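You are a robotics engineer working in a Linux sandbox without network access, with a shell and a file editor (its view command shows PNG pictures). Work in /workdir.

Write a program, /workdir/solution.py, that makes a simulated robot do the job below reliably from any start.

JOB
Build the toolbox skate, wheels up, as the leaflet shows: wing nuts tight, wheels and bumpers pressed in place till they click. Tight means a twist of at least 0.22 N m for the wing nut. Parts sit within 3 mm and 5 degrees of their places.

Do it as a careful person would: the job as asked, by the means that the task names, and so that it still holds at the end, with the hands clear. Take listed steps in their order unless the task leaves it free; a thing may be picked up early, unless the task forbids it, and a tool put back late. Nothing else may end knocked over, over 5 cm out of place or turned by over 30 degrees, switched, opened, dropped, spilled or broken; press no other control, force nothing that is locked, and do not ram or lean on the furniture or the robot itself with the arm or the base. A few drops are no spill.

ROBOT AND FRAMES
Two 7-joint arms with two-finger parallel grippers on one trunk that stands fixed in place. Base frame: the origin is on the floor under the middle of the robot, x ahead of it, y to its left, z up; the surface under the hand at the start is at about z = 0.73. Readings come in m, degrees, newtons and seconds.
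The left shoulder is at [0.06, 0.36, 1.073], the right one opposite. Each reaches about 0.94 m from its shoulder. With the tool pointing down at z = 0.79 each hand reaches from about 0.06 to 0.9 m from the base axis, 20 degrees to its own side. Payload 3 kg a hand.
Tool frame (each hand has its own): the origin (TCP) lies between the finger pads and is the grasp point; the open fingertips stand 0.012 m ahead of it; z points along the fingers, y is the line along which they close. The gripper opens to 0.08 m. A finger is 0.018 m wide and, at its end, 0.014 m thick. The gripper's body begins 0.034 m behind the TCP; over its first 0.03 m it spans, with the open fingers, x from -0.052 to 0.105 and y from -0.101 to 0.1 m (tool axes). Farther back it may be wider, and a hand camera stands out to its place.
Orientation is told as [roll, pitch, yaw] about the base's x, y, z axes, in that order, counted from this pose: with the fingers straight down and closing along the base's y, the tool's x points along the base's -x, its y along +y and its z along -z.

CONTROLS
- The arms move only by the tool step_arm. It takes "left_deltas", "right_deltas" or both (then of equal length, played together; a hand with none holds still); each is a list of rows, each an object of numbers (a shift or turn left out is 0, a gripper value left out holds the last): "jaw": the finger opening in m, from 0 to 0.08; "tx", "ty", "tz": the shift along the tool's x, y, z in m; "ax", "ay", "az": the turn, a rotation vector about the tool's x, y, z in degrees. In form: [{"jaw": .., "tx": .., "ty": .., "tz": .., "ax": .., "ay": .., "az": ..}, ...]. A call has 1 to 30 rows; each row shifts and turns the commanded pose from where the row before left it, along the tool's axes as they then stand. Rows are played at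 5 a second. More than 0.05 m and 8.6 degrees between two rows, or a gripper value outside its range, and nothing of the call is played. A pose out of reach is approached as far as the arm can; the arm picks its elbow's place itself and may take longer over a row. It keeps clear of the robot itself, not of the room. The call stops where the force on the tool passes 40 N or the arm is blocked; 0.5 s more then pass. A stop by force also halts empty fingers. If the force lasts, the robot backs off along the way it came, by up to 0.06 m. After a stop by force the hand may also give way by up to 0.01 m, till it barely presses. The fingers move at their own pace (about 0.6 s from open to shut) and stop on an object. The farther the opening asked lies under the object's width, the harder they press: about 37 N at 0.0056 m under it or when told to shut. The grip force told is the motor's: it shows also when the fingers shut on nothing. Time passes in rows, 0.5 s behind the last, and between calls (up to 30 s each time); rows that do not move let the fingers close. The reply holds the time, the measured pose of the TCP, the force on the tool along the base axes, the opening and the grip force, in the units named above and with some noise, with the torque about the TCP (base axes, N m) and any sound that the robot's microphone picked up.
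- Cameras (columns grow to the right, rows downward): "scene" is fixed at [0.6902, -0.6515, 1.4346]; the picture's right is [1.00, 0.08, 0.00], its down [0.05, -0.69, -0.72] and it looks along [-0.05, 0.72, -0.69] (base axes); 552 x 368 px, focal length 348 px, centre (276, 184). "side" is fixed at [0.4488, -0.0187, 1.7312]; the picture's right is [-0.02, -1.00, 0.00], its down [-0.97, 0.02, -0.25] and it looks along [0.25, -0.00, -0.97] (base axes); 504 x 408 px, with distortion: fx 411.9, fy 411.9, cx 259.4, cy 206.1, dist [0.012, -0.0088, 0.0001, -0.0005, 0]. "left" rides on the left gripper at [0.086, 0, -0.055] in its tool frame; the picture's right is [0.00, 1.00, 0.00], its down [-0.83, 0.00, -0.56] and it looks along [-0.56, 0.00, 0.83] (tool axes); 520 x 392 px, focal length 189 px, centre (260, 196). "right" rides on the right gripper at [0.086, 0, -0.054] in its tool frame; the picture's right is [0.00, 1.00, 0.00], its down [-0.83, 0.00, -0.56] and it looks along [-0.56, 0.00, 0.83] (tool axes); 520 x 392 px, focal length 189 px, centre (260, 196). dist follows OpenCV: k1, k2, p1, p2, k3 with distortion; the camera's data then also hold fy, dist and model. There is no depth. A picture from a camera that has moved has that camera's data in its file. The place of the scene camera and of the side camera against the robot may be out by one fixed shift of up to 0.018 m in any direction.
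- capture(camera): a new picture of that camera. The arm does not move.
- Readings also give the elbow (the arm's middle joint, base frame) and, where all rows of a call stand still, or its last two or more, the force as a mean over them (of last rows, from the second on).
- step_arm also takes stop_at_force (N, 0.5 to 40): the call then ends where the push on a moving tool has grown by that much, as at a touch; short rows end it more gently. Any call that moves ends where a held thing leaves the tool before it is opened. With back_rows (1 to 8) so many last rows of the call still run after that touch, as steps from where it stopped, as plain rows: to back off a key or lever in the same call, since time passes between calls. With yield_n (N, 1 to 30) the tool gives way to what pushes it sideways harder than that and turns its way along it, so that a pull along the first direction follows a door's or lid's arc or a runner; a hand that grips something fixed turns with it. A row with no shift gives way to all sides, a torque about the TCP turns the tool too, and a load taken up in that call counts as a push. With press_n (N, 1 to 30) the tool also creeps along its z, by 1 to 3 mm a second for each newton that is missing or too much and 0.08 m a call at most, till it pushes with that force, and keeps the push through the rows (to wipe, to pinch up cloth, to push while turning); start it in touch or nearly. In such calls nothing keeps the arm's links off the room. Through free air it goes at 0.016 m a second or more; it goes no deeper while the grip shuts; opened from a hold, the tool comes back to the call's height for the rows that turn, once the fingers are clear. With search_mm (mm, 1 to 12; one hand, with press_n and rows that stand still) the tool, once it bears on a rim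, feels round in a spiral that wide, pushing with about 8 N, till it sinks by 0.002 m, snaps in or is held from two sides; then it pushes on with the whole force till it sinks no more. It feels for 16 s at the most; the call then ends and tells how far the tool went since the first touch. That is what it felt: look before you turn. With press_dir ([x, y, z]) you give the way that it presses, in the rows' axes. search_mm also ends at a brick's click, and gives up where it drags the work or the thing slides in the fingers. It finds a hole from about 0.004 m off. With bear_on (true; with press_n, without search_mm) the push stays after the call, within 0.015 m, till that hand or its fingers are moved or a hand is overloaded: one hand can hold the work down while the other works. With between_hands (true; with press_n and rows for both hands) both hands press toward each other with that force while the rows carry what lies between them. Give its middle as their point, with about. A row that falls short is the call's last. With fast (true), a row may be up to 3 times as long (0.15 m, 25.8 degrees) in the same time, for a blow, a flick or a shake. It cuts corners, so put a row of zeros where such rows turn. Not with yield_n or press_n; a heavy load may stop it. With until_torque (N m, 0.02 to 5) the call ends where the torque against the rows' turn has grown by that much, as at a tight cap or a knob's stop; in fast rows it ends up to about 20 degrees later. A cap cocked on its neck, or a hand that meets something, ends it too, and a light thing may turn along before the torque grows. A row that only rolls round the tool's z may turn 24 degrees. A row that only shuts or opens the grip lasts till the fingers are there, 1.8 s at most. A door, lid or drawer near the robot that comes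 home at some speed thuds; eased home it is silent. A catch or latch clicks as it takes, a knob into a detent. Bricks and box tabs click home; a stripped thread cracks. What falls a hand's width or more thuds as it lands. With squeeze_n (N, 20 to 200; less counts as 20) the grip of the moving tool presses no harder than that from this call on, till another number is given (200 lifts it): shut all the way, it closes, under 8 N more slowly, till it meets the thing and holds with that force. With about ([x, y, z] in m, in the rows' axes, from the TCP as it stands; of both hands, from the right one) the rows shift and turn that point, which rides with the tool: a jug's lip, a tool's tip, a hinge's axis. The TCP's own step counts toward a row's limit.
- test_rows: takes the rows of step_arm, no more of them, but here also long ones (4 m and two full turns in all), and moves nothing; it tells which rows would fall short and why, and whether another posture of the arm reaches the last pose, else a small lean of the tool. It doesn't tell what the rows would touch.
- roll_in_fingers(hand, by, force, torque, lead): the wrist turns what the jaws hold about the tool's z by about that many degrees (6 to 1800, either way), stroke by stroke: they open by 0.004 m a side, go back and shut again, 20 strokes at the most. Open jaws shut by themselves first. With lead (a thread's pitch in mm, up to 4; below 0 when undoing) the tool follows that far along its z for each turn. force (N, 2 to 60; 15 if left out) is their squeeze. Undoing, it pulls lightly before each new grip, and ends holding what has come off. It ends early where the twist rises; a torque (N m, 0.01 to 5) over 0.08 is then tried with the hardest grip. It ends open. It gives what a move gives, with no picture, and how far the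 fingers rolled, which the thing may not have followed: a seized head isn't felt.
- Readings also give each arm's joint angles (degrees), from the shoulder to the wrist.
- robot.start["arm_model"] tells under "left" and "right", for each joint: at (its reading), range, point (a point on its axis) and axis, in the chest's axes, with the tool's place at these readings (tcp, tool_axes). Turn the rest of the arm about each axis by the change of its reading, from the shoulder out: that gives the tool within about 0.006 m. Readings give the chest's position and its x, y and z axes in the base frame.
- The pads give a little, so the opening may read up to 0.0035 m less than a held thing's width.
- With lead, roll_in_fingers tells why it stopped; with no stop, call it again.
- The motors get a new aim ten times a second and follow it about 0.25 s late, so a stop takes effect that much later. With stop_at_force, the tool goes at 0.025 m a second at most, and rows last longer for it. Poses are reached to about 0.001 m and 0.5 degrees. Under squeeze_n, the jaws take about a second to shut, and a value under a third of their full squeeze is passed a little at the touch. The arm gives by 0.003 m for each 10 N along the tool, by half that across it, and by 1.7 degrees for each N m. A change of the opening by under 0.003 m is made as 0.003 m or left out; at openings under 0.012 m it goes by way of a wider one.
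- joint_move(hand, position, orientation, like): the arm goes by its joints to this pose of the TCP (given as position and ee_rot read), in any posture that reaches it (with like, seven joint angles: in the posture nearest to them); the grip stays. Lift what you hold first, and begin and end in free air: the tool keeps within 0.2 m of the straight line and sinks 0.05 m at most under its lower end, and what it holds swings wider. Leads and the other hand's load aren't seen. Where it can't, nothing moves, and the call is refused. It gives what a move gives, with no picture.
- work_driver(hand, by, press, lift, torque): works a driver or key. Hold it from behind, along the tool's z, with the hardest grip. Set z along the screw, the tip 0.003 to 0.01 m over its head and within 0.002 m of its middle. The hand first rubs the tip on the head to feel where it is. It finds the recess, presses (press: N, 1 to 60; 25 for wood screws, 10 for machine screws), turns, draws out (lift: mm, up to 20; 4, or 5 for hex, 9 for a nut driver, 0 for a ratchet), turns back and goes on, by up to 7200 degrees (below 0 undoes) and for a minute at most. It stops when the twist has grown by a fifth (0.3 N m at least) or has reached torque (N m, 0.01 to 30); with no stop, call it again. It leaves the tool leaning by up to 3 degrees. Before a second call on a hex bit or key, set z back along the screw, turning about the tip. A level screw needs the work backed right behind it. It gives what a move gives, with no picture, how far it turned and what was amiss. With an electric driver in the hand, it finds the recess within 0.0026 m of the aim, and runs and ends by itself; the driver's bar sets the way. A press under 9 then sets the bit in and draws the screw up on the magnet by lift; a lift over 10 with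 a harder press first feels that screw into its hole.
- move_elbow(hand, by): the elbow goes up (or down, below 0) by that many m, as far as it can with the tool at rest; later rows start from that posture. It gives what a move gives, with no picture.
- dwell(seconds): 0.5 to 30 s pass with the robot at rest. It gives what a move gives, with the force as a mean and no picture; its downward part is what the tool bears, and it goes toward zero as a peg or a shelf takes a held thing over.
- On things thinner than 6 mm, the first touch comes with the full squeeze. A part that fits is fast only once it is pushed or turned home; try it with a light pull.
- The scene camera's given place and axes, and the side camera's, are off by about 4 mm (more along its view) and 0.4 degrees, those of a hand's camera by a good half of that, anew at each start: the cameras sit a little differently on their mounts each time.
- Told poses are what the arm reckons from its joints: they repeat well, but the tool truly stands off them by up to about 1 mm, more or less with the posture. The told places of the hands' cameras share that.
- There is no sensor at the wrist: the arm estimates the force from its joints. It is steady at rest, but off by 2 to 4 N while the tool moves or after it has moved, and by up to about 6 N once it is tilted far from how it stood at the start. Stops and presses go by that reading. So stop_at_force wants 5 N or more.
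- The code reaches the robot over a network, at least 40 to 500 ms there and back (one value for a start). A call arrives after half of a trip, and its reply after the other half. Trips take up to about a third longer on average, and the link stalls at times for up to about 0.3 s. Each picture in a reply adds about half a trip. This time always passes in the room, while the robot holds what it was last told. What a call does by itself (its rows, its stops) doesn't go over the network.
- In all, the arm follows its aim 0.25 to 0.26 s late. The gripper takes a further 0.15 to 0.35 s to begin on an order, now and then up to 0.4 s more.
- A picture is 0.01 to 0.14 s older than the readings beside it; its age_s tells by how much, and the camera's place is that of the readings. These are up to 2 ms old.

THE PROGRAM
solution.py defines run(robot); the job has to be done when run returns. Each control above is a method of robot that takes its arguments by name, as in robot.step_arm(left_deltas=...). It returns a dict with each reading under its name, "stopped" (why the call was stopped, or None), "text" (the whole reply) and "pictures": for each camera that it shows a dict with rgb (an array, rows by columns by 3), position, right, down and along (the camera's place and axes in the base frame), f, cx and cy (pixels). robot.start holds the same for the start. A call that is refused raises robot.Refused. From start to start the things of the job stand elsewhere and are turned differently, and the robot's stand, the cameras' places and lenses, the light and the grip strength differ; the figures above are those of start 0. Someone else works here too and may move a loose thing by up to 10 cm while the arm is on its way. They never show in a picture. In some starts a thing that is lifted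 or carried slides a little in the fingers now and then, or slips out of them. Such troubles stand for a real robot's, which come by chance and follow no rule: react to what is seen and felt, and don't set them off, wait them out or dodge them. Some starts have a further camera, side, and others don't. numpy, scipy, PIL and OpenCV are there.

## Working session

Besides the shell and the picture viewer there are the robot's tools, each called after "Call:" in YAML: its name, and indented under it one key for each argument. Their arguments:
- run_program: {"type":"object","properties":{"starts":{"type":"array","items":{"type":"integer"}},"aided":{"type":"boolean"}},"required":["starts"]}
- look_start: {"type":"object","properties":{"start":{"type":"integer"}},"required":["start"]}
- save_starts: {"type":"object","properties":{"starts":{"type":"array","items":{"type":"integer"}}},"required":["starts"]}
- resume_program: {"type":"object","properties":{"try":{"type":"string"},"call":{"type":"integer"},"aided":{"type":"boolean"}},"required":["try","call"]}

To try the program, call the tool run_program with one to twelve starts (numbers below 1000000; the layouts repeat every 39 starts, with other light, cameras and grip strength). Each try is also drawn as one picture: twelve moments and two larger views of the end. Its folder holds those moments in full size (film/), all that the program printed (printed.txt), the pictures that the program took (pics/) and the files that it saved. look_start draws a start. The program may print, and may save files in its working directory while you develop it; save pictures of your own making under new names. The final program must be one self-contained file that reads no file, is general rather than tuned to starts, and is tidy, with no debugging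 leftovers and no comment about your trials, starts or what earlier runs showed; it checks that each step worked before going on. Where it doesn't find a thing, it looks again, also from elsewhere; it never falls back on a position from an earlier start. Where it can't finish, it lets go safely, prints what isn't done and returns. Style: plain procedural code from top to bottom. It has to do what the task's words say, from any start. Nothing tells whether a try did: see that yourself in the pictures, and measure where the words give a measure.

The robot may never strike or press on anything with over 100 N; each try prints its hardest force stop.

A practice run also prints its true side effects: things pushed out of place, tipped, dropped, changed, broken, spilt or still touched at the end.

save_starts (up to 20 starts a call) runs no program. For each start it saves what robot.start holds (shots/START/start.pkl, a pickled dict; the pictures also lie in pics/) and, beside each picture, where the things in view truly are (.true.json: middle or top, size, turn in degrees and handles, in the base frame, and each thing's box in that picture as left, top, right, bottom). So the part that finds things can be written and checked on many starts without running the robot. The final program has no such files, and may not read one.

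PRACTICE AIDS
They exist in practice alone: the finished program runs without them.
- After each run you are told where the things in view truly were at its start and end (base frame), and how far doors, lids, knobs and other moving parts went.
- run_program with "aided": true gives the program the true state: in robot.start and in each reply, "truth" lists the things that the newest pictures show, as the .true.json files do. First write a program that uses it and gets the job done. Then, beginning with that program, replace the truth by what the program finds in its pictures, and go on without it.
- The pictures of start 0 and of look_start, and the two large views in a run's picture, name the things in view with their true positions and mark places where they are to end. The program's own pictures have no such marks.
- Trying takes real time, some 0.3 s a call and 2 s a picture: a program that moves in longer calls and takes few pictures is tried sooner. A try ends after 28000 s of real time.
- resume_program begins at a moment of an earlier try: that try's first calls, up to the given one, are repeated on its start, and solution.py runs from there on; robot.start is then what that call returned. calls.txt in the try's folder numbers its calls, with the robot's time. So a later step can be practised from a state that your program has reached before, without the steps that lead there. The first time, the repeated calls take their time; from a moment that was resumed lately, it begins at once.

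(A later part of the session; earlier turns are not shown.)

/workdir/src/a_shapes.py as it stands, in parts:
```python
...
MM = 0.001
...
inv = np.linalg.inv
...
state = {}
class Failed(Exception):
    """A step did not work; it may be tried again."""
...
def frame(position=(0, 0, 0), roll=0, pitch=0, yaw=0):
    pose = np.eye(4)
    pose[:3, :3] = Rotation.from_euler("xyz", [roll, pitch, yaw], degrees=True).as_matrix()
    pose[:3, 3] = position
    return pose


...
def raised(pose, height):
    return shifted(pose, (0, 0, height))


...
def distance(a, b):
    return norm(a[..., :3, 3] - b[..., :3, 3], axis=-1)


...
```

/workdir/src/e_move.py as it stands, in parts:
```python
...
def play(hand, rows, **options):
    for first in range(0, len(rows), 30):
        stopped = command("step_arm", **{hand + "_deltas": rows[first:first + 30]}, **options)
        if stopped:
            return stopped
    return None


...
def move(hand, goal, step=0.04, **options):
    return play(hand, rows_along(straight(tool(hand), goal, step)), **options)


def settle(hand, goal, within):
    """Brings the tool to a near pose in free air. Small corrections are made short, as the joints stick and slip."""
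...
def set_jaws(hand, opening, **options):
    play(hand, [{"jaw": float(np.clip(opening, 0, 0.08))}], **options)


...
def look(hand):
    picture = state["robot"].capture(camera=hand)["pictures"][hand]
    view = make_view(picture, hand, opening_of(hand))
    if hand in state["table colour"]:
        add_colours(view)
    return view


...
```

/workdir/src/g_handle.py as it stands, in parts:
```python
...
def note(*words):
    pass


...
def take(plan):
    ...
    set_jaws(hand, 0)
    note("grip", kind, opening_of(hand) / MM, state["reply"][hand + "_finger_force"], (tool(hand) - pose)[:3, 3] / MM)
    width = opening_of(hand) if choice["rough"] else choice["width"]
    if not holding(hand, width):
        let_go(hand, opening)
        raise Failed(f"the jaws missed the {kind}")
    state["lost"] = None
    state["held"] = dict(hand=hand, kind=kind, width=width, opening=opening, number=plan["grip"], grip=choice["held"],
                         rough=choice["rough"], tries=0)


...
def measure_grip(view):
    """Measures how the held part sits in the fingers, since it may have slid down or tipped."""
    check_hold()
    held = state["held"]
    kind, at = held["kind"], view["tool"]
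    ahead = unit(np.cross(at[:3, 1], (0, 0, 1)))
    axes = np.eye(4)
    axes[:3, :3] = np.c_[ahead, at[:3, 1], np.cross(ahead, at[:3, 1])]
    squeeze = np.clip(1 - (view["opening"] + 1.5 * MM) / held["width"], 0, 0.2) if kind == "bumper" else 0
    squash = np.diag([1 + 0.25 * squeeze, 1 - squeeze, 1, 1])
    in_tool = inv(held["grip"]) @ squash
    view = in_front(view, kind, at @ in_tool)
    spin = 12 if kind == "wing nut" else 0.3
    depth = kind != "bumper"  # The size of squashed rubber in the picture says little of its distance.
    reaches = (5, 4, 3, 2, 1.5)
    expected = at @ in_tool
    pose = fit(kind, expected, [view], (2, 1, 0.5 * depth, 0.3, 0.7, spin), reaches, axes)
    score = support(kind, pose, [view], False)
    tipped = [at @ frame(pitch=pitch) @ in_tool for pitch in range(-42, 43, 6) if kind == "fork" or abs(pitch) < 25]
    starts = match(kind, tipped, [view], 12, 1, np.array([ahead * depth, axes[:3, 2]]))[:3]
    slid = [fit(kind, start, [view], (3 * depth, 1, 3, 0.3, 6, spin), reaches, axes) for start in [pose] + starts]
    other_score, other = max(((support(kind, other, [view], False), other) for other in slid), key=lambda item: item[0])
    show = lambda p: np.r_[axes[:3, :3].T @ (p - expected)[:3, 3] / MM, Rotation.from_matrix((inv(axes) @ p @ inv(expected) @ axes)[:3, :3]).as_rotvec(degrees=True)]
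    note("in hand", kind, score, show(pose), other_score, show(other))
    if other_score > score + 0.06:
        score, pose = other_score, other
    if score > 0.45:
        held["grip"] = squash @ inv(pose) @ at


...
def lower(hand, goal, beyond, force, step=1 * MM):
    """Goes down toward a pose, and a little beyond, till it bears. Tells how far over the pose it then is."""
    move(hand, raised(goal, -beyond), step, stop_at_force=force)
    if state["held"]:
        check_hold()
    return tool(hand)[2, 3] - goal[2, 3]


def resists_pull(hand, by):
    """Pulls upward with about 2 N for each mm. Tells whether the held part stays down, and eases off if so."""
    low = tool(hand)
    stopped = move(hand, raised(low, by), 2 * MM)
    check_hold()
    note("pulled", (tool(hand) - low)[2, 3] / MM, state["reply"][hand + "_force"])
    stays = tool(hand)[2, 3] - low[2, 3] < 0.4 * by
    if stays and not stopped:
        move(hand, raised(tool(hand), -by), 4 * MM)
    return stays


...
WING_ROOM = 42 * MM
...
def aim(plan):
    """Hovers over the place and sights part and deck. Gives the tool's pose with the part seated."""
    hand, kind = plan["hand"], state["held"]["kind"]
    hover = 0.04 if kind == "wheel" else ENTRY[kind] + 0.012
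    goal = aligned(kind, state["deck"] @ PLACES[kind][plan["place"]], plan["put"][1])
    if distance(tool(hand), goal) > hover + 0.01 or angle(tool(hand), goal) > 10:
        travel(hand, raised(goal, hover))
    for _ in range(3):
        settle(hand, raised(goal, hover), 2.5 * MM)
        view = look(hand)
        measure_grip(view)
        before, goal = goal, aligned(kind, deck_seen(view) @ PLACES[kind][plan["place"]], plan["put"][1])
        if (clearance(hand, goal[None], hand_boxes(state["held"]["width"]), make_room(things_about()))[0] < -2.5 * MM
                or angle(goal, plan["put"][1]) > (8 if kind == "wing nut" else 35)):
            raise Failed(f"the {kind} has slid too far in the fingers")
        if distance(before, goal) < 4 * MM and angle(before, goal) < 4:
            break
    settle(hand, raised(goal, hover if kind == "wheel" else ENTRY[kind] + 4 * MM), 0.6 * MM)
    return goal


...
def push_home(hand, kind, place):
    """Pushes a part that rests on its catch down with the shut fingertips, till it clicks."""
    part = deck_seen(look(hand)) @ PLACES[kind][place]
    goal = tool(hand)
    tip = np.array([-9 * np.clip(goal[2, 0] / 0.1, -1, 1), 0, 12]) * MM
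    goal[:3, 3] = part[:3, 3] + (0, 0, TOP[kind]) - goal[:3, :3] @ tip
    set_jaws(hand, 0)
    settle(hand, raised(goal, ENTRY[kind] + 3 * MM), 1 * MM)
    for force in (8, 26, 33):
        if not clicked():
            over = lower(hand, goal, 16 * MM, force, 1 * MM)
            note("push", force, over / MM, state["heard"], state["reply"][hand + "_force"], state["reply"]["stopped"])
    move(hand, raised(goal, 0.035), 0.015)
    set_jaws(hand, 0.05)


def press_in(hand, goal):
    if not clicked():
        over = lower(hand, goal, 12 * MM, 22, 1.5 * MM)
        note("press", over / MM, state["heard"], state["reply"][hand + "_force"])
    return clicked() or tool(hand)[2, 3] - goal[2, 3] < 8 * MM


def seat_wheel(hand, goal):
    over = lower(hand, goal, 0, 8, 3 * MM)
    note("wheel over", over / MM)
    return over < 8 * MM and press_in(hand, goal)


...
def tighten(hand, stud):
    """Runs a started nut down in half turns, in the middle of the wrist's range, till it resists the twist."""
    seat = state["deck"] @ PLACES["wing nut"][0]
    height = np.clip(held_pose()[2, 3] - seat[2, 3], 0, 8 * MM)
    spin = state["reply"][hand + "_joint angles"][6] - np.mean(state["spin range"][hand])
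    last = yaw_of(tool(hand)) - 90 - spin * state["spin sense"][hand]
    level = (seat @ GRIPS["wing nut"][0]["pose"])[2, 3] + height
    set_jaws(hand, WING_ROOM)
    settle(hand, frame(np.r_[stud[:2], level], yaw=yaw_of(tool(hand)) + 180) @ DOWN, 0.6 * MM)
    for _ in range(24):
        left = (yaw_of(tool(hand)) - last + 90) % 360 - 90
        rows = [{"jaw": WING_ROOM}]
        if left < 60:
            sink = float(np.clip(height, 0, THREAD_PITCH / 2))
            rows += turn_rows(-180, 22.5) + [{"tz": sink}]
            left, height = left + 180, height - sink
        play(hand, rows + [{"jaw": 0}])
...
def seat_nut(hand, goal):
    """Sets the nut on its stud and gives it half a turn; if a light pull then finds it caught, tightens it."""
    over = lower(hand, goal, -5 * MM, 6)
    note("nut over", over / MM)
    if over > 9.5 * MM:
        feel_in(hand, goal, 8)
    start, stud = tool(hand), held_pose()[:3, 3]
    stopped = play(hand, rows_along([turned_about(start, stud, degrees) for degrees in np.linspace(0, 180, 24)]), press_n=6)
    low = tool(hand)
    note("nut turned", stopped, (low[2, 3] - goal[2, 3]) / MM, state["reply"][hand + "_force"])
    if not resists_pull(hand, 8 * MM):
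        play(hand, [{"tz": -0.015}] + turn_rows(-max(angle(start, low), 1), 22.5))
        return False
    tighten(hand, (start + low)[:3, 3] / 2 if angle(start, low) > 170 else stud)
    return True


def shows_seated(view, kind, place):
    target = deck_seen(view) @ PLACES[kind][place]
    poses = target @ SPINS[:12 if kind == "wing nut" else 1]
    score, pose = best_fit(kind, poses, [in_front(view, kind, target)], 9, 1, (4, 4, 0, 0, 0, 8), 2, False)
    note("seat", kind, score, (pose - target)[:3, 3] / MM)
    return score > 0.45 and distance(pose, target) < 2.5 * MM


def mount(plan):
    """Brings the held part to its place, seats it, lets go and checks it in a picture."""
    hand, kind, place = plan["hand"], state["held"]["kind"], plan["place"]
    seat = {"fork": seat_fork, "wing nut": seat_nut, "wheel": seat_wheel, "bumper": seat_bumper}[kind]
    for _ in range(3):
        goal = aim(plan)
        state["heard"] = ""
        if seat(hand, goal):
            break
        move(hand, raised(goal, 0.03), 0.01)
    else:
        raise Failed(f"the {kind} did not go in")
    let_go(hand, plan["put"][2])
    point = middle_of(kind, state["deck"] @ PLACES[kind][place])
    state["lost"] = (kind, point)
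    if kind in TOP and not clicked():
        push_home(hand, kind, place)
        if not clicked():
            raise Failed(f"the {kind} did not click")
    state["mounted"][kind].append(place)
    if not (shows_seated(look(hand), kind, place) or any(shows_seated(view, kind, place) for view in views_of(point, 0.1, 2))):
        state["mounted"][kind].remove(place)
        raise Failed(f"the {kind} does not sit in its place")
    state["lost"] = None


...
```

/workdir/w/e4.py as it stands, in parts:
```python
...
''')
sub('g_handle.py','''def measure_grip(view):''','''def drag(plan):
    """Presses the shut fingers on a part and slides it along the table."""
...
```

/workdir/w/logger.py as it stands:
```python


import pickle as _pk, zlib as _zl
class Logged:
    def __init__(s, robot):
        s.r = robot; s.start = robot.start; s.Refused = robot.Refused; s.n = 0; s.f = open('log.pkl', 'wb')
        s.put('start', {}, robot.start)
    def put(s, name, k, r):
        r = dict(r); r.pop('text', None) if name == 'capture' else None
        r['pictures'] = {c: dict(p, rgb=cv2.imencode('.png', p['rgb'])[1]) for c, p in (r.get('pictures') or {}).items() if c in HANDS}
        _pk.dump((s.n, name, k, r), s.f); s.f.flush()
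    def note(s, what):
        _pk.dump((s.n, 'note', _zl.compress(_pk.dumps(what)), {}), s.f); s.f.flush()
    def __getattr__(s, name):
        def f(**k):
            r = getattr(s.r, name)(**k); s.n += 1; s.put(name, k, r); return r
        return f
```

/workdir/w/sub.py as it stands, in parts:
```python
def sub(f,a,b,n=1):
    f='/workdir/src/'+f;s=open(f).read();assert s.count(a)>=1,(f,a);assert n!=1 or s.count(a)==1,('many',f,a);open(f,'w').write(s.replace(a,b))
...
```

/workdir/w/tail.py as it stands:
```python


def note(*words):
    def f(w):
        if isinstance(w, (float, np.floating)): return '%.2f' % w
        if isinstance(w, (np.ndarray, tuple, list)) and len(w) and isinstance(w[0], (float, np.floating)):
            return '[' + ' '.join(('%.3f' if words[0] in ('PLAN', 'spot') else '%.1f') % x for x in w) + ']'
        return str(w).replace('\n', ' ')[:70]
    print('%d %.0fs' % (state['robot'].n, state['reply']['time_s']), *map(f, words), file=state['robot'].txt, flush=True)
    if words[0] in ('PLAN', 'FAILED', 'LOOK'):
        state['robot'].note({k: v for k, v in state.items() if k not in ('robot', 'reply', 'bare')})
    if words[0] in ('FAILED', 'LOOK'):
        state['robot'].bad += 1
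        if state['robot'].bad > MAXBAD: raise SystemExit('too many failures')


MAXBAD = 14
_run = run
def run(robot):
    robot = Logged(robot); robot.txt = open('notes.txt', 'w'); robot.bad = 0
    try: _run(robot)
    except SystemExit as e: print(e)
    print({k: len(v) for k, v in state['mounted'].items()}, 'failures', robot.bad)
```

```bash
cd /workdir/src; PYTHONPATH=/workdir/w python3 - <<'E'
from sub import *
f='g_handle.py'
sub(f,'''    set_jaws(hand, WING_ROOM)
    settle(hand, frame(np.r_[stud''','''    play(hand, [{"jaw": WING_ROOM}, {"tz": -3 * MM}, {}])
    settle(hand, frame(np.r_[stud''')
sub(f,'low[2, 3] < 0.4 * by','low[2, 3] < 1.5 * MM')
sub(f,'''    if over > 9.5 * MM:
        feel_in''','''    if over > 9.8 * MM and state["held"]["misses"]:
        feel_in''')
sub(f,'rough=choice["rough"], tries=0)','rough=choice["rough"], tries=0, misses=0)')
sub(f,'''"""Measures how the held part sits in the fingers, since it may have slid down or tipped."""''','''"""Measures how the held part sits in the fingers, since it may have slid or tipped. Tells whether it made it out."""''')
sub(f,'''    if other_score > score + 0.06:
        score, pose = other_score, other
    if score > 0.45:
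        held["grip"] = squash @ inv(pose) @ at
''','''    best, pose = (other_score, other) if other_score > score + 0.06 else (score, pose)
    if best > 0.45:
        held["grip"] = squash @ inv(pose) @ at
    return best > 0.45 or score > 0.28
''')
sub(f,'''        view = look(hand)
        measure_grip(view)
        before, goal''','''        view = look(hand)
        if not measure_grip(view) and state["held"]["misses"]:
            raise Failed(f"the {kind} is not made out in the fingers")
        before, goal''')
sub(f,'for force in (8, 26, 33):','for force in (8, 26, 33, 38):')
sub(f,'''    over = lower(hand, goal, 0, 8, 3 * MM)
    note("wheel over", over / MM)
    return over < 8 * MM and press_in(hand, goal)
''','''    for force, step in ((8, 3 * MM), (12, 1.5 * MM)):
        over = lower(hand, goal, 0, force, step)
        note("wheel over", over / MM)
        if over < 8 * MM:
            return press_in(hand, goal)
    return False
''')
sub(f,'distance(pose, target) < 2.5 * MM','distance(pose, target) < 3 * MM')
sub(f,'''            break
        move(hand, raised(goal, 0.03), 0.01)''','''            break
        state["held"]["misses"] += 1
        move(hand, raised(goal, 0.03), 0.01)''')
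E
cd ..; w/build.sh w/logger.py w/tail.py; grep -h "pulled" runs/015_*/notes.txt | awk '{print $4}' | sort -n | tr '\n' ' '; grep -h "nut over" runs/015_*/notes.txt | awk '{print $5}' | sort -n | tr '\n' ' '; cat src/a_shapes.py
```

```text
2015 solution.py
-0.10 0.00 0.00 0.00 0.00 0.00 0.00 0.00 0.00 0.00 0.00 0.00 0.10 0.10 0.10 0.10 0.10 0.10 0.10 0.10 0.10 0.10 0.10 0.10 0.10 0.10 0.10 0.10 0.10 0.10 0.10 0.30 0.50 0.80 2.30 2.90 3.60 3.90 8.20 8.90 9.10 6.08 7.19 7.81 7.96 7.99 8.03 8.10 8.14 8.18 8.25 8.25 8.26 8.26 8.27 8.27 8.39 8.43 8.51 8.53 8.56 8.57 8.71 8.75 8.82 8.91 8.99 9.03 9.22 9.26 9.44 9.45 9.46 9.64 9.66 9.73 10.03 10.15 """Builds the toolbox skate in the leaflet's order: forks, wing nuts, wheels, corner bumpers.

The parts are found by fitting their outlines to the pictures of the hand cameras. Each is taken with
a grip that also suits its place on the deck; where there is none, it is set down and taken afresh.
Poses are 4 x 4 matrices in the base frame. Lengths are in m, but the parts' dimensions are in mm.
"""
from itertools import combinations

import cv2
import numpy as np
from scipy.spatial import ConvexHull
from scipy.spatial.transform import Rotation

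MM = 0.001
TABLE = 0.73
DECK_TOP = TABLE + 8 * MM
HANDS = ("left", "right")
KINDS = ("fork", "wing nut", "wheel", "bumper")
inv = np.linalg.inv
norm = np.linalg.norm

# What is known of the robot and the room; filled in as the job goes on.
state = {}


class Failed(Exception):
    """A step did not work; it may be tried again."""


# ---------------------------------------------------------------- poses

def frame(position=(0, 0, 0), roll=0, pitch=0, yaw=0):
    pose = np.eye(4)
    pose[:3, :3] = Rotation.from_euler("xyz", [roll, pitch, yaw], degrees=True).as_matrix()
    pose[:3, 3] = position
    return pose


def twist(shift_and_turn):
    pose = np.eye(4)
    pose[:3, :3] = cv2.Rodrigues(np.array(shift_and_turn[3:6], float))[0]
    pose[:3, 3] = shift_and_turn[:3]
    return pose


def shifted(pose, shift):
    pose = pose.copy()
    pose[..., :3, 3] += shift
    return pose


def raised(pose, height):
    return shifted(pose, (0, 0, height))


def apply(pose, points):
    return points @ pose[:3, :3].T + pose[:3, 3]


def distance(a, b):
    return norm(a[..., :3, 3] - b[..., :3, 3], axis=-1)


def angle(a, b):
    trace = (a[..., :3, :3] * b[..., :3, :3]).sum((-1, -2))
    return np.degrees(np.arccos(np.clip((trace - 1) / 2, -1, 1)))


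def yaw_of(pose):
    return np.degrees(np.arctan2(pose[1, 0], pose[0, 0]))


def tilt_of(poses):
    """How far the z axis is from pointing up (degrees)."""
    return np.degrees(np.arccos(np.clip(poses[..., 2, 2], -1, 1)))


def unit(vectors):
    return vectors / np.maximum(norm(vectors, axis=-1, keepdims=True), 1e-12)


DOWN = frame(pitch=180)


# ---------------------------------------------------------------- shapes

def box(x, y, z):
    return np.array([(i, j, k) for i in x for j in y for k in z], float)


def prism(outline, y):
    return np.array([(x, j, z) for x, z in outline for j in y], float)


def ring(radius, z, centre=(0, 0), n=24):
    a = np.arange(n) * 2 * np.pi / n
    return np.c_[centre[0] + radius * np.cos(a), centre[1] + radius * np.sin(a), np.full(n, z)]


def lathe(profile, centre=(0, 0), n=24):
    return np.vstack([ring(radius, z, centre, n) for radius, z in profile])


def shape(solids, marks=(), step=1.5):
    """A body of convex solids, with its edges sampled. Marks are (closed line, normal's z) on its faces."""
    solids = [np.array(corners, float) * MM for corners in solids]
    edges, planes = [], []
    for corners in solids:
        hull = ConvexHull(corners)
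        planes.append(np.unique(hull.equations.round(6), axis=0))
        for i, triangle in enumerate(hull.simplices):
            for k, j in enumerate(hull.neighbors[i]):
                first, second = hull.equations[i, :3], hull.equations[j, :3]
                if j > i and first @ second < 0.9999:
                    edges.append((*corners[np.delete(triangle, k)], first, second, first @ second < 0.7))
    for line, up in marks:
        line = np.array(line, float) * MM
        edges += [(a, b, (0, 0, up), (0, 0, up), True) for a, b in zip(line, np.roll(line, 1, axis=0))]
    samples = []
    for a, b, first, second, sharp in edges:
        length = norm(b - a) / (step * MM)
        n = max(1, round(length))
        samples += [np.r_[a + (b - a) * (i + 0.5) / n, unit(b - a), first, second, sharp, length / n]
                    for i in range(n)]
    samples = np.array(samples)
    touched = sum((samples[:, :3] @ p[:, :3].T + p[:, 3]).max(1) < 0.05 * MM for p in planes)
    corners = np.vstack(solids)
    return dict(solids=solids, planes=planes, samples=samples[touched < 2], corners=corners,
                middle=(corners.min(0) + corners.max(0)) / 2)


def fork_shape():
    """Origin: under the axle, at the locating hole; x points away from the tail."""
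    solids = [box((-72, 20), (-18, 18), (0, 3.5))]
    for side in (1, -1):
        cheek = (side * 14.8, side * 18)
        solids.append(prism([(-20, 3.5), (20, 3.5), (15, 30.5), (-15, 30.5)], cheek))
        for k in (1, -1):
            prong = [(15, 30.5), (11, 43), (7, 43), (4.5, 39.8), (4.5, 30.5)]
            solids.append(prism([(k * x, z) for x, z in prong], cheek))
    return shape(solids, [(ring(4.55, z, (x, 0), 16), up) for x in (0, -58) for z, up in ((3.5, 1), (0, -1))], 2)


def nut_shape():
    """Origin: the middle of the foot; the wings lie along x."""
    wing = [(8.4, 0.6), (17.4, 11.4), (16.9, 18.4), (12.25, 18.6), (6.1, 9)]
    solids = [lathe([(8.3, 0), (8.3, 9.5)])] + [prism([(k * x, z) for x, z in wing], (-1.55, 1.55)) for k in (1, -1)]
    return shape(solids, [(ring(4.4, 9.5, n=16), 1), (ring(4.4, 0, n=16), -1)], 1.2)


def wheel_shape():
    """Origin: the middle; the axle lies along z."""
    tread = [(22 + 3 * np.cos(a), k * (8 + 3 * np.sin(a))) for a in np.radians([0, 30, 60, 90]) for k in (1, -1)]
    solids = [lathe(tread, n=48), lathe([(3.75, -20), (3.75, 20)], n=12)]
    return shape(solids, [(ring(17.7, k * 11.2, n=36), k) for k in (1, -1)], 2.5)


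def bumper_shape():
    """Origin: the middle; either face may be up."""
    body = lathe([(14, -7), (17, -4.5), (17, 4.5), (14, 7)], n=48)
    return shape([body], [(ring(5.35, 7 * k, n=16), k) for k in (1, -1)], 2)


def deck_shape():
    """Origin: the middle of the top; the long side lies along y."""
    corners = [(i, j) for i in (1, -1) for j in (1, -1)]
    solids = [np.vstack([lathe([(12, 0), (12, -4)], (63 * i, 158 * j)) for i, j in corners])]
    for i, j in corners:
        for x, y, radius, height in ((41, 55, 4, 13.5), (41, 113, 3.5, 8.3), (63, 158, 5, 12.3)):
            solids.append(lathe([(radius, 0), (radius, height - 1), (radius - 1, height)], (i * x, j * y), 12))
    return shape(solids, step=2.5)


def leaflet_shape():
    """Origin: the middle of the lower edge; x runs up the sheet. The marks are its panels and a dark drawing."""
    panels = [(8, 139, -201, -49.5), (8, 139, 101, 201), (139, 269, -201, -101), (139, 269, 0, 101), (37, 93, -192, -58)]
    marks = [([(a, c, 0), (b, c, 0), (b, d, 0), (a, d, 0)], 1) for a, b, c, d in panels]
    return shape([box((0, 299), (-210, 210), (-1, 0))], marks, 6)


SHAPES = {
    "fork": fork_shape(),
    "wing nut": nut_shape(),
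    "wheel": wheel_shape(),
    "bumper": bumper_shape(),
    "deck": deck_shape(),
    "tray": shape([box((-28, 28), (-130, 130), (0, 5))]
                  + [box((16 * k, 28 * k), (-130, 130), (5, 12)) for k in (1, -1)], step=5),
    "leaflet": leaflet_shape(),
}


def resting(kind, roll=0, pitch=0, height=0):
    """The pose of a part that rests, turned like this, on the table at the base frame's origin."""
    pose = frame(roll=roll, pitch=pitch)
    middle = apply(pose, SHAPES[kind]["middle"])
    lowest = apply(pose, SHAPES[kind]["corners"])[:, 2].min()
    return shifted(pose, (-middle[0], -middle[1], TABLE + height * MM - lowest))


def middle_of(kind, pose):
    return apply(pose, SHAPES[kind]["middle"])


def finger_solids(opening):
    """The two fingers in the tool frame, in m."""
    finger = np.vstack([box((-9.5, 9.5), (0, 14), [12]), box((-10.5, 10.5), (0, 16), [-9]),
                        box((-13, 13), (0, 28), [-36])]) * MM
    return [(finger + (0, opening / 2, 0)) * (1, k, 1) for k in (1, -1)]
```

Call:
run_program:
  starts: [118,123,124,125,126,128,129,130]

```text
start 118: the program ran to its end; ended at 1148 s after 417 calls; force stops 0; side effects: none; picture: runs/016_start118/film.png
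truly, at the start (base frame, m): wheel fork middle [0.808, 0.243, 0.751], turned -165.0 degrees; wheel fork middle [0.49, 0.289, 0.751], turned -172.0 degrees; wheel fork middle [0.387, -0.007, 0.751], turned -180.0 degrees; wheel fork middle [0.619, 0.287, 0.751], turned -125.0 degrees; wing nut middle [0.642, -0.271, 0.739], turned -120.0 degrees; wing nut middle [0.692, -0.34, 0.739], turned 166.0 degrees; wing nut middle [0.462, -0.289, 0.739], turned -174.0 degrees; wing nut middle [0.63, -0.46, 0.739], turned 179.0 degrees; skate wheel middle [0.628, 0.174, 0.75], turned 85.0 degrees; skate wheel middle [0.731, 0.143, 0.75], turned -174.0 degrees; skate wheel middle [0.472, 0.04, 0.75], turned -134.0 degrees; skate wheel middle [0.735, -0.237, 0.75], turned 83.0 degrees; corner bumper middle [0.466, -0.16, 0.737], turned -116.0 degrees; corner bumper middle [0.809, -0.436, 0.737], turned -48.0 degrees; corner bumper middle [0.526, -0.41, 0.737], turned 116.0 degrees; corner bumper middle [0.552, -0.275, 0.737], turned -50.0 degrees
truly, at the end (base frame, m): wheel fork middle [0.552, -0.149, 0.759], turned -180.0 degrees; wheel fork middle [0.635, -0.149, 0.759], turned 180.0 degrees; wheel fork middle [0.553, 0.026, 0.759], turned 0.0 degrees; wheel fork middle [0.635, 0.025, 0.759], turned 0.0 degrees; wing nut middle [0.635, -0.007, 0.751], turned -34.0 degrees; wing nut middle [0.635, -0.117, 0.751], turned -75.0 degrees; wing nut middle [0.553, -0.117, 0.751], turned 140.0 degrees; wing nut middle [0.553, -0.007, 0.751], turned -85.0 degrees; skate wheel middle [0.552, -0.175, 0.773], turned 0.0 degrees; skate wheel middle [0.635, 0.051, 0.773], turned 0.0 degrees; skate wheel middle [0.553, 0.052, 0.773], turned -180.0 degrees; skate wheel middle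 [0.635, -0.175, 0.773], turned -180.0 degrees; corner bumper middle [0.531, -0.22, 0.745], turned -163.0 degrees; corner bumper middle [0.531, 0.096, 0.745], turned -33.0 degrees; corner bumper middle [0.657, 0.096, 0.745], turned -155.0 degrees; corner bumper middle [0.657, -0.22, 0.745], turned -50.0 degrees
Trying again: the wheel has left the fingers.
{'fork': 4, 'wing nut': 4, 'wheel': 4, 'bumper': 4} failures 2

start 123: the program ran to its end; ended at 1118 s after 427 calls; force stops 0; side effects: none; picture: runs/016_start123/film.png
truly, at the start (base frame, m): wheel fork middle [0.63, 0.379, 0.751], turned -168.0 degrees; wheel fork middle [0.748, 0.274, 0.751], turned -166.0 degrees; wheel fork middle [0.433, 0.284, 0.751], turned -32.0 degrees; wheel fork middle [0.692, 0.403, 0.751], turned -179.0 degrees; wing nut middle [0.754, -0.354, 0.739], turned -127.0 degrees; wing nut middle [0.477, 0.047, 0.739], turned -95.0 degrees; wing nut middle [0.87, -0.224, 0.739], turned 91.0 degrees; wing nut middle [0.495, -0.103, 0.739], turned -129.0 degrees; skate wheel middle [0.605, 0.269, 0.75], turned -43.0 degrees; skate wheel middle [0.857, 0.415, 0.75], turned 137.0 degrees; skate wheel middle [0.782, 0.015, 0.76], turned -89.0 degrees; skate wheel middle [0.794, -0.157, 0.75], turned 88.0 degrees; corner bumper middle [0.668, -0.316, 0.737], turned -143.0 degrees; corner bumper middle [0.567, -0.283, 0.737], turned -1.0 degrees; corner bumper middle [0.708, -0.206, 0.737], turned 130.0 degrees; corner bumper middle [0.417, -0.115, 0.737], turned 50.0 degrees
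truly, at the end (base frame, m): wheel fork middle [0.604, -0.046, 0.759], turned 180.0 degrees; wheel fork middle [0.687, -0.047, 0.759], turned -180.0 degrees; wheel fork middle [0.604, 0.127, 0.759], turned 0.0 degrees; wheel fork middle [0.686, 0.128, 0.759], turned 1.0 degrees; wing nut middle [0.687, -0.015, 0.751], turned -160.0 degrees; wing nut middle [0.605, -0.015, 0.751], turned -46.0 degrees; wing nut middle [0.604, 0.095, 0.751], turned 129.0 degrees; wing nut middle [0.686, 0.095, 0.751], turned -34.0 degrees; skate wheel middle [0.686, 0.154, 0.773], turned -180.0 degrees; skate wheel middle [0.604, 0.153, 0.773], turned -180.0 degrees; skate wheel middle [0.687, -0.073, 0.773], turned 179.0 degrees; skate wheel middle [0.604, -0.072, 0.773], turned 0.0 degrees; corner bumper middle [0.583, -0.118, 0.745], turned 79.0 degrees; corner bumper middle [0.582, 0.198, 0.745], turned 134.0 degrees; corner bumper middle [0.709, -0.117, 0.745], turned 39.0 degrees; corner bumper middle [0.708, 0.199, 0.745], turned -132.0 degrees
{'fork': 4, 'wing nut': 4, 'wheel': 4, 'bumper': 4} failures 0

start 124: the program ran to its end; ended at 1219 s after 436 calls; force stops 1, the hardest at 40 N; side effects: none; picture: runs/016_start124/film.png
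truly, at the start (base frame, m): wheel fork middle [0.405, 0.072, 0.751], turned 85.0 degrees; wheel fork middle [0.469, 0.363, 0.751], turned 152.0 degrees; wheel fork middle [0.651, 0.282, 0.751], turned 60.0 degrees; wheel fork middle [0.765, 0.417, 0.751], turned -124.0 degrees; wing nut middle [0.876, -0.227, 0.739], turned -40.0 degrees; wing nut middle [0.556, -0.23, 0.739], turned 104.0 degrees; wing nut middle [0.623, -0.198, 0.739], turned 51.0 degrees; wing nut middle [0.786, -0.284, 0.739], turned 180.0 degrees; skate wheel middle [0.563, 0.374, 0.75], turned 1.0 degrees; skate wheel middle [0.716, 0.17, 0.756], turned -152.0 degrees; skate wheel middle [0.757, 0.315, 0.75], turned -61.0 degrees; skate wheel middle [0.754, -0.06, 0.76], turned -80.0 degrees; corner bumper middle [0.41, 0.011, 0.737], turned -120.0 degrees; corner bumper middle [0.665, -0.265, 0.737], turned -152.0 degrees; corner bumper middle [0.856, -0.298, 0.737], turned 135.0 degrees; corner bumper middle [0.786, -0.137, 0.737], turned -80.0 degrees
truly, at the end (base frame, m): wheel fork middle [0.553, 0.127, 0.759], turned 0.0 degrees; wheel fork middle [0.636, 0.128, 0.759], turned 0.0 degrees; wheel fork middle [0.553, -0.046, 0.759], turned -180.0 degrees; wing nut middle [0.554, 0.096, 0.751], turned -27.0 degrees; wing nut middle [0.553, -0.014, 0.751], turned 144.0 degrees; wing nut middle [0.636, 0.095, 0.751], turned 100.0 degrees; skate wheel middle [0.636, 0.154, 0.773], turned 180.0 degrees; skate wheel middle [0.553, 0.153, 0.773], turned -179.0 degrees; skate wheel middle [0.635, -0.073, 0.773], turned 180.0 degrees; corner bumper middle [0.658, 0.198, 0.745], turned 31.0 degrees; corner bumper middle [0.657, -0.118, 0.745], turned 118.0 degrees; corner bumper middle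 [0.531, -0.117, 0.745], turned -165.0 degrees; corner bumper middle [0.532, 0.199, 0.745], turned 39.0 degrees; ball bearing middle [0.635, 0.63, 0.739], turned 90.0 degrees; pin link middle [0.54, -0.45, 0.753], turned -88.0 degrees; chain roller middle [0.68, -0.685, 0.738], turned -89.0 degrees
{'fork': 4, 'wing nut': 4, 'wheel': 4, 'bumper': 4} failures 0

start 125: the program ran to its end; ended at 1135 s after 444 calls; force stops 0; side effects: none; picture: runs/016_start125/film.png
truly, at the start (base frame, m): wheel fork middle [0.47, 0.229, 0.751], turned -170.0 degrees; wheel fork middle [0.572, 0.263, 0.751], turned 10.0 degrees; wheel fork middle [0.808, 0.173, 0.751], turned 153.0 degrees; wheel fork middle [0.795, 0.316, 0.751], turned -89.0 degrees; wing nut middle [0.491, -0.291, 0.739], turned -152.0 degrees; wing nut middle [0.582, -0.295, 0.739], turned -105.0 degrees; wing nut middle [0.646, -0.238, 0.739], turned -28.0 degrees; wing nut middle [0.702, -0.279, 0.739], turned 12.0 degrees; skate wheel middle [0.648, 0.26, 0.75], turned 134.0 degrees; skate wheel middle [0.775, -0.027, 0.76], turned -84.0 degrees; skate wheel middle [0.782, -0.097, 0.76], turned -84.0 degrees; skate wheel middle [0.827, -0.199, 0.749], turned -64.0 degrees; corner bumper middle [0.856, -0.308, 0.737], turned 64.0 degrees; corner bumper middle [0.42, -0.061, 0.737], turned -172.0 degrees; corner bumper middle [0.671, -0.384, 0.737], turned 1.0 degrees; corner bumper middle [0.79, -0.374, 0.737], turned 67.0 degrees
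truly, at the end (base frame, m): wheel fork middle [0.683, -0.098, 0.759], turned 180.0 degrees; wheel fork middle [0.6, 0.077, 0.759], turned 0.0 degrees; wheel fork middle [0.753, -0.076, 0.776], turned 137.0 degrees; wheel fork middle [0.682, 0.077, 0.759], turned 0.0 degrees; wing nut middle [0.491, -0.291, 0.739], turned -152.0 degrees; wing nut middle [0.582, -0.295, 0.739], turned -105.0 degrees; wing nut middle [0.646, -0.238, 0.739], turned -28.0 degrees; wing nut middle [0.702, -0.279, 0.739], turned 12.0 degrees; skate wheel middle [0.648, 0.26, 0.75], turned 134.0 degrees; skate wheel middle [0.78, -0.024, 0.76], turned -85.0 degrees; skate wheel middle [0.841, -0.13, 0.749], turned 20.0 degrees; skate wheel middle [0.827, -0.2, 0.749], turned -65.0 degrees; corner bumper middle [0.856, -0.308, 0.737], turned 64.0 degrees; corner bumper middle [0.42, -0.061, 0.737], turned -172.0 degrees; corner bumper middle [0.671, -0.384, 0.737], turned 1.0 degrees; corner bumper middle [0.79, -0.374, 0.737], turned 67.0 degrees
Trying again: the fork is not where it was seen.
Trying again: the fork does not sit in its place.
Not done: 1 of the 4 forks are not mounted.
Not done: 4 of the 4 wing nuts are not mounted.
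Not done: 4 of the 4 wheels are not mounted.
Not done: 4 of the 4 bumpers are not mounted.
{'fork': 3, 'wing nut': 0, 'wheel': 0, 'bumper': 0} failures 9

start 126: the program ran to its end; ended at 3265 s after 1544 calls; force stops 0; side effects: none; picture: runs/016_start126/film.png
truly, at the start (base frame, m): wheel fork middle [0.526, 0.239, 0.751], turned -80.0 degrees; wheel fork middle [0.517, 0.373, 0.751], turned 103.0 degrees; wheel fork middle [0.717, 0.386, 0.751], turned 142.0 degrees; wheel fork middle [0.714, 0.265, 0.751], turned -59.0 degrees; wing nut middle [0.615, -0.42, 0.739], turned -38.0 degrees; wing nut middle [0.574, -0.27, 0.739], turned 117.0 degrees; wing nut middle [0.69, -0.234, 0.739], turned 14.0 degrees; wing nut middle [0.48, -0.256, 0.739], turned -3.0 degrees; skate wheel middle [0.453, 0.117, 0.75], turned 32.0 degrees; skate wheel middle [0.858, 0.253, 0.75], turned -37.0 degrees; skate wheel middle [0.771, -0.203, 0.75], turned 54.0 degrees; skate wheel middle [0.766, 0.057, 0.756], turned -122.0 degrees; corner bumper middle [0.528, -0.34, 0.737], turned 153.0 degrees; corner bumper middle [0.457, -0.003, 0.737], turned 37.0 degrees; corner bumper middle [0.701, -0.393, 0.737], turned 8.0 degrees; corner bumper middle [0.688, -0.33, 0.737], turned 100.0 degrees
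truly, at the end (base frame, m): wheel fork middle [0.552, -0.09, 0.759], turned 179.0 degrees; wheel fork middle [0.557, 0.084, 0.759], turned -1.0 degrees; wheel fork middle [0.634, -0.092, 0.759], turned 179.0 degrees; wheel fork middle [0.639, 0.082, 0.759], turned -2.0 degrees; wing nut middle [0.41, -0.119, 0.739], turned -90.0 degrees; wing nut middle [0.638, 0.05, 0.751], turned 83.0 degrees; wing nut middle [0.636, -0.06, 0.751], turned 136.0 degrees; wing nut middle [0.554, -0.058, 0.751], turned 124.0 degrees; skate wheel middle [0.453, 0.117, 0.75], turned 32.0 degrees; skate wheel middle [0.858, 0.253, 0.75], turned -37.0 degrees; skate wheel middle [0.771, -0.203, 0.75], turned 54.0 degrees; skate wheel middle [0.766, 0.057, 0.756], turned -122.0 degrees; corner bumper middle [0.528, -0.34, 0.737], turned 153.0 degrees; corner bumper middle [0.457, -0.003, 0.737], turned 37.0 degrees; corner bumper middle [0.701, -0.393, 0.737], turned 8.0 degrees; corner bumper middle [0.688, -0.33, 0.737], turned 100.0 degrees
Trying again: the wing nut did not go in.
Trying again: the wing nut is not where it was seen.
Not done: 1 of the 4 wing nuts are not mounted.
Not done: 4 of the 4 wheels are not mounted.
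Not done: 4 of the 4 bumpers are not mounted.
{'fork': 4, 'wing nut': 3, 'wheel': 0, 'bumper': 0} failures 2

start 128: the program ran to its end; ended at 1370 s after 540 calls; force stops 0; side effects: none; picture: runs/016_start128/film.png
truly, at the start (base frame, m): wheel fork middle [0.407, 0.119, 0.751], turned -126.0 degrees; wheel fork middle [0.588, 0.281, 0.751], turned -93.0 degrees; wheel fork middle [0.725, 0.297, 0.751], turned 12.0 degrees; wheel fork middle [0.81, 0.373, 0.751], turned -28.0 degrees; wing nut middle [0.528, -0.242, 0.739], turned 112.0 degrees; wing nut middle [0.603, -0.233, 0.739], turned -46.0 degrees; wing nut middle [0.44, -0.116, 0.739], turned 145.0 degrees; wing nut middle [0.619, -0.321, 0.739], turned 21.0 degrees; skate wheel middle [0.723, 0.053, 0.76], turned -88.0 degrees; skate wheel middle [0.725, -0.017, 0.76], turned -88.0 degrees; skate wheel middle [0.726, -0.125, 0.756], turned -146.0 degrees; skate wheel middle [0.756, -0.211, 0.749], turned -86.0 degrees; corner bumper middle [0.39, -0.009, 0.737], turned -81.0 degrees; corner bumper middle [0.678, -0.312, 0.737], turned -99.0 degrees; corner bumper middle [0.439, -0.184, 0.737], turned -166.0 degrees; corner bumper middle [0.362, -0.252, 0.737], turned -34.0 degrees
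truly, at the end (base frame, m): wheel fork middle [0.553, 0.129, 0.759], turned 0.0 degrees; wheel fork middle [0.637, -0.044, 0.759], turned -180.0 degrees; wheel fork middle [0.636, 0.129, 0.759], turned 0.0 degrees; wheel fork middle [0.555, -0.045, 0.759], turned -180.0 degrees; wing nut middle [0.554, -0.013, 0.751], turned 147.0 degrees; wing nut middle [0.636, 0.097, 0.751], turned -42.0 degrees; wing nut middle [0.554, 0.097, 0.751], turned 172.0 degrees; wing nut middle [0.636, -0.013, 0.751], turned -49.0 degrees; skate wheel middle [0.637, -0.07, 0.773], turned 0.0 degrees; skate wheel middle [0.635, 0.155, 0.773], turned 0.0 degrees; skate wheel middle [0.553, 0.155, 0.773], turned 180.0 degrees; skate wheel middle [0.555, -0.071, 0.773], turned 0.0 degrees; corner bumper middle [0.532, 0.2, 0.745], turned -50.0 degrees; corner bumper middle [0.659, -0.116, 0.745], turned 172.0 degrees; corner bumper middle [0.658, 0.2, 0.745], turned 16.0 degrees; corner bumper middle [0.533, -0.116, 0.745], turned -154.0 degrees
Trying again: the fork does not sit in its place.
Trying again: the fork is not where it was seen.
Trying again: stopped in row 8 (left hand): the held thing left the tool; the commanded pose is now the measured one.
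Trying again: stopped in row 8 (right hand): the held thing left the tool; the commanded pose is now the measured one.
{'fork': 4, 'wing nut': 4, 'wheel': 4, 'bumper': 4} failures 5

start 129: the program ran to its end; ended at 1218 s after 434 calls; force stops 0; side effects: none; picture: runs/016_start129/film.png
truly, at the start (base frame, m): wheel fork middle [0.528, 0.193, 0.751], turned 1.0 degrees; wheel fork middle [0.574, 0.309, 0.751], turned -142.0 degrees; wheel fork middle [0.742, 0.297, 0.751], turned -101.0 degrees; wheel fork middle [0.873, 0.332, 0.751], turned 145.0 degrees; wing nut middle [0.657, -0.264, 0.739], turned -135.0 degrees; wing nut middle [0.504, 0.022, 0.739], turned -52.0 degrees; wing nut middle [0.775, -0.21, 0.739], turned 4.0 degrees; wing nut middle [0.71, -0.218, 0.739], turned -170.0 degrees; skate wheel middle [0.776, 0.128, 0.76], turned -84.0 degrees; skate wheel middle [0.789, 0.213, 0.75], turned 162.0 degrees; skate wheel middle [0.827, -0.334, 0.75], turned 121.0 degrees; skate wheel middle [0.585, -0.256, 0.75], turned 146.0 degrees; corner bumper middle [0.76, -0.159, 0.737], turned -178.0 degrees; corner bumper middle [0.853, -0.261, 0.737], turned 73.0 degrees; corner bumper middle [0.461, -0.1, 0.737], turned -96.0 degrees; corner bumper middle [0.618, -0.346, 0.737], turned 179.0 degrees
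truly, at the end (base frame, m): wheel fork middle [0.603, 0.127, 0.759], turned 0.0 degrees; wheel fork middle [0.686, 0.127, 0.759], turned 0.0 degrees; wheel fork middle [0.603, -0.047, 0.759], turned 180.0 degrees; wheel fork middle [0.684, -0.048, 0.759], turned 180.0 degrees; wing nut middle [0.685, 0.095, 0.751], turned -45.0 degrees; wing nut middle [0.602, -0.015, 0.751], turned -84.0 degrees; wing nut middle [0.603, 0.095, 0.751], turned 129.0 degrees; wing nut middle [0.684, -0.015, 0.751], turned -69.0 degrees; skate wheel middle [0.686, 0.153, 0.773], turned 0.0 degrees; skate wheel middle [0.684, -0.074, 0.773], turned -180.0 degrees; skate wheel middle [0.603, 0.153, 0.773], turned 0.0 degrees; skate wheel middle [0.602, -0.073, 0.773], turned 180.0 degrees; corner bumper middle [0.706, -0.118, 0.745], turned 151.0 degrees; corner bumper middle [0.582, 0.198, 0.745], turned 57.0 degrees; corner bumper middle [0.708, 0.198, 0.745], turned 84.0 degrees; corner bumper middle [0.58, -0.118, 0.745], turned 44.0 degrees
Trying again: the fork is not where it was seen.
{'fork': 4, 'wing nut': 4, 'wheel': 4, 'bumper': 4} failures 1

start 130: the program ran to its end; ended at 1240 s after 428 calls; force stops 0; side effects: none; picture: runs/016_start130/film.png
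truly, at the start (base frame, m): wheel fork middle [0.718, 0.402, 0.751], turned 93.0 degrees; wheel fork middle [0.461, 0.291, 0.751], turned -91.0 degrees; wheel fork middle [0.579, 0.33, 0.751], turned -17.0 degrees; wheel fork middle [0.464, 0.405, 0.751], turned 44.0 degrees; wing nut middle [0.452, 0.082, 0.739], turned -101.0 degrees; wing nut middle [0.53, -0.239, 0.739], turned 61.0 degrees; wing nut middle [0.451, -0.164, 0.739], turned -97.0 degrees; wing nut middle [0.582, -0.333, 0.739], turned 41.0 degrees; skate wheel middle [0.731, 0.242, 0.75], turned 158.0 degrees; skate wheel middle [0.712, 0.048, 0.749], turned -179.0 degrees; skate wheel middle [0.751, -0.145, 0.75], turned 1.0 degrees; skate wheel middle [0.451, -0.084, 0.75], turned -11.0 degrees; corner bumper middle [0.604, -0.202, 0.737], turned 32.0 degrees; corner bumper middle [0.721, -0.265, 0.737], turned -4.0 degrees; corner bumper middle [0.679, -0.367, 0.737], turned -116.0 degrees; corner bumper middle [0.835, -0.211, 0.737], turned 109.0 degrees
truly, at the end (base frame, m): wheel fork middle [0.555, -0.046, 0.759], turned 180.0 degrees; wheel fork middle [0.555, 0.127, 0.759], turned -1.0 degrees; wheel fork middle [0.637, 0.128, 0.759], turned 0.0 degrees; wheel fork middle [0.637, -0.047, 0.759], turned 179.0 degrees; wing nut middle [0.637, 0.095, 0.751], turned -23.0 degrees; wing nut middle [0.636, -0.015, 0.751], turned 170.0 degrees; wing nut middle [0.554, -0.014, 0.751], turned -37.0 degrees; wing nut middle [0.555, 0.096, 0.751], turned 46.0 degrees; skate wheel middle [0.555, 0.153, 0.773], turned 179.0 degrees; skate wheel middle [0.637, 0.154, 0.773], turned 0.0 degrees; skate wheel middle [0.636, -0.073, 0.773], turned -179.0 degrees; skate wheel middle [0.554,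 -0.072, 0.773], turned 0.0 degrees; corner bumper middle [0.659, 0.198, 0.745], turned -13.0 degrees; corner bumper middle [0.658, -0.118, 0.745], turned -91.0 degrees; corner bumper middle [0.533, 0.199, 0.745], turned 45.0 degrees; corner bumper middle [0.532, -0.117, 0.745], turned 165.0 degrees
Trying again: the wing nut is not where it was seen.
{'fork': 4, 'wing nut': 4, 'wheel': 4, 'bumper': 4} failures 1
```

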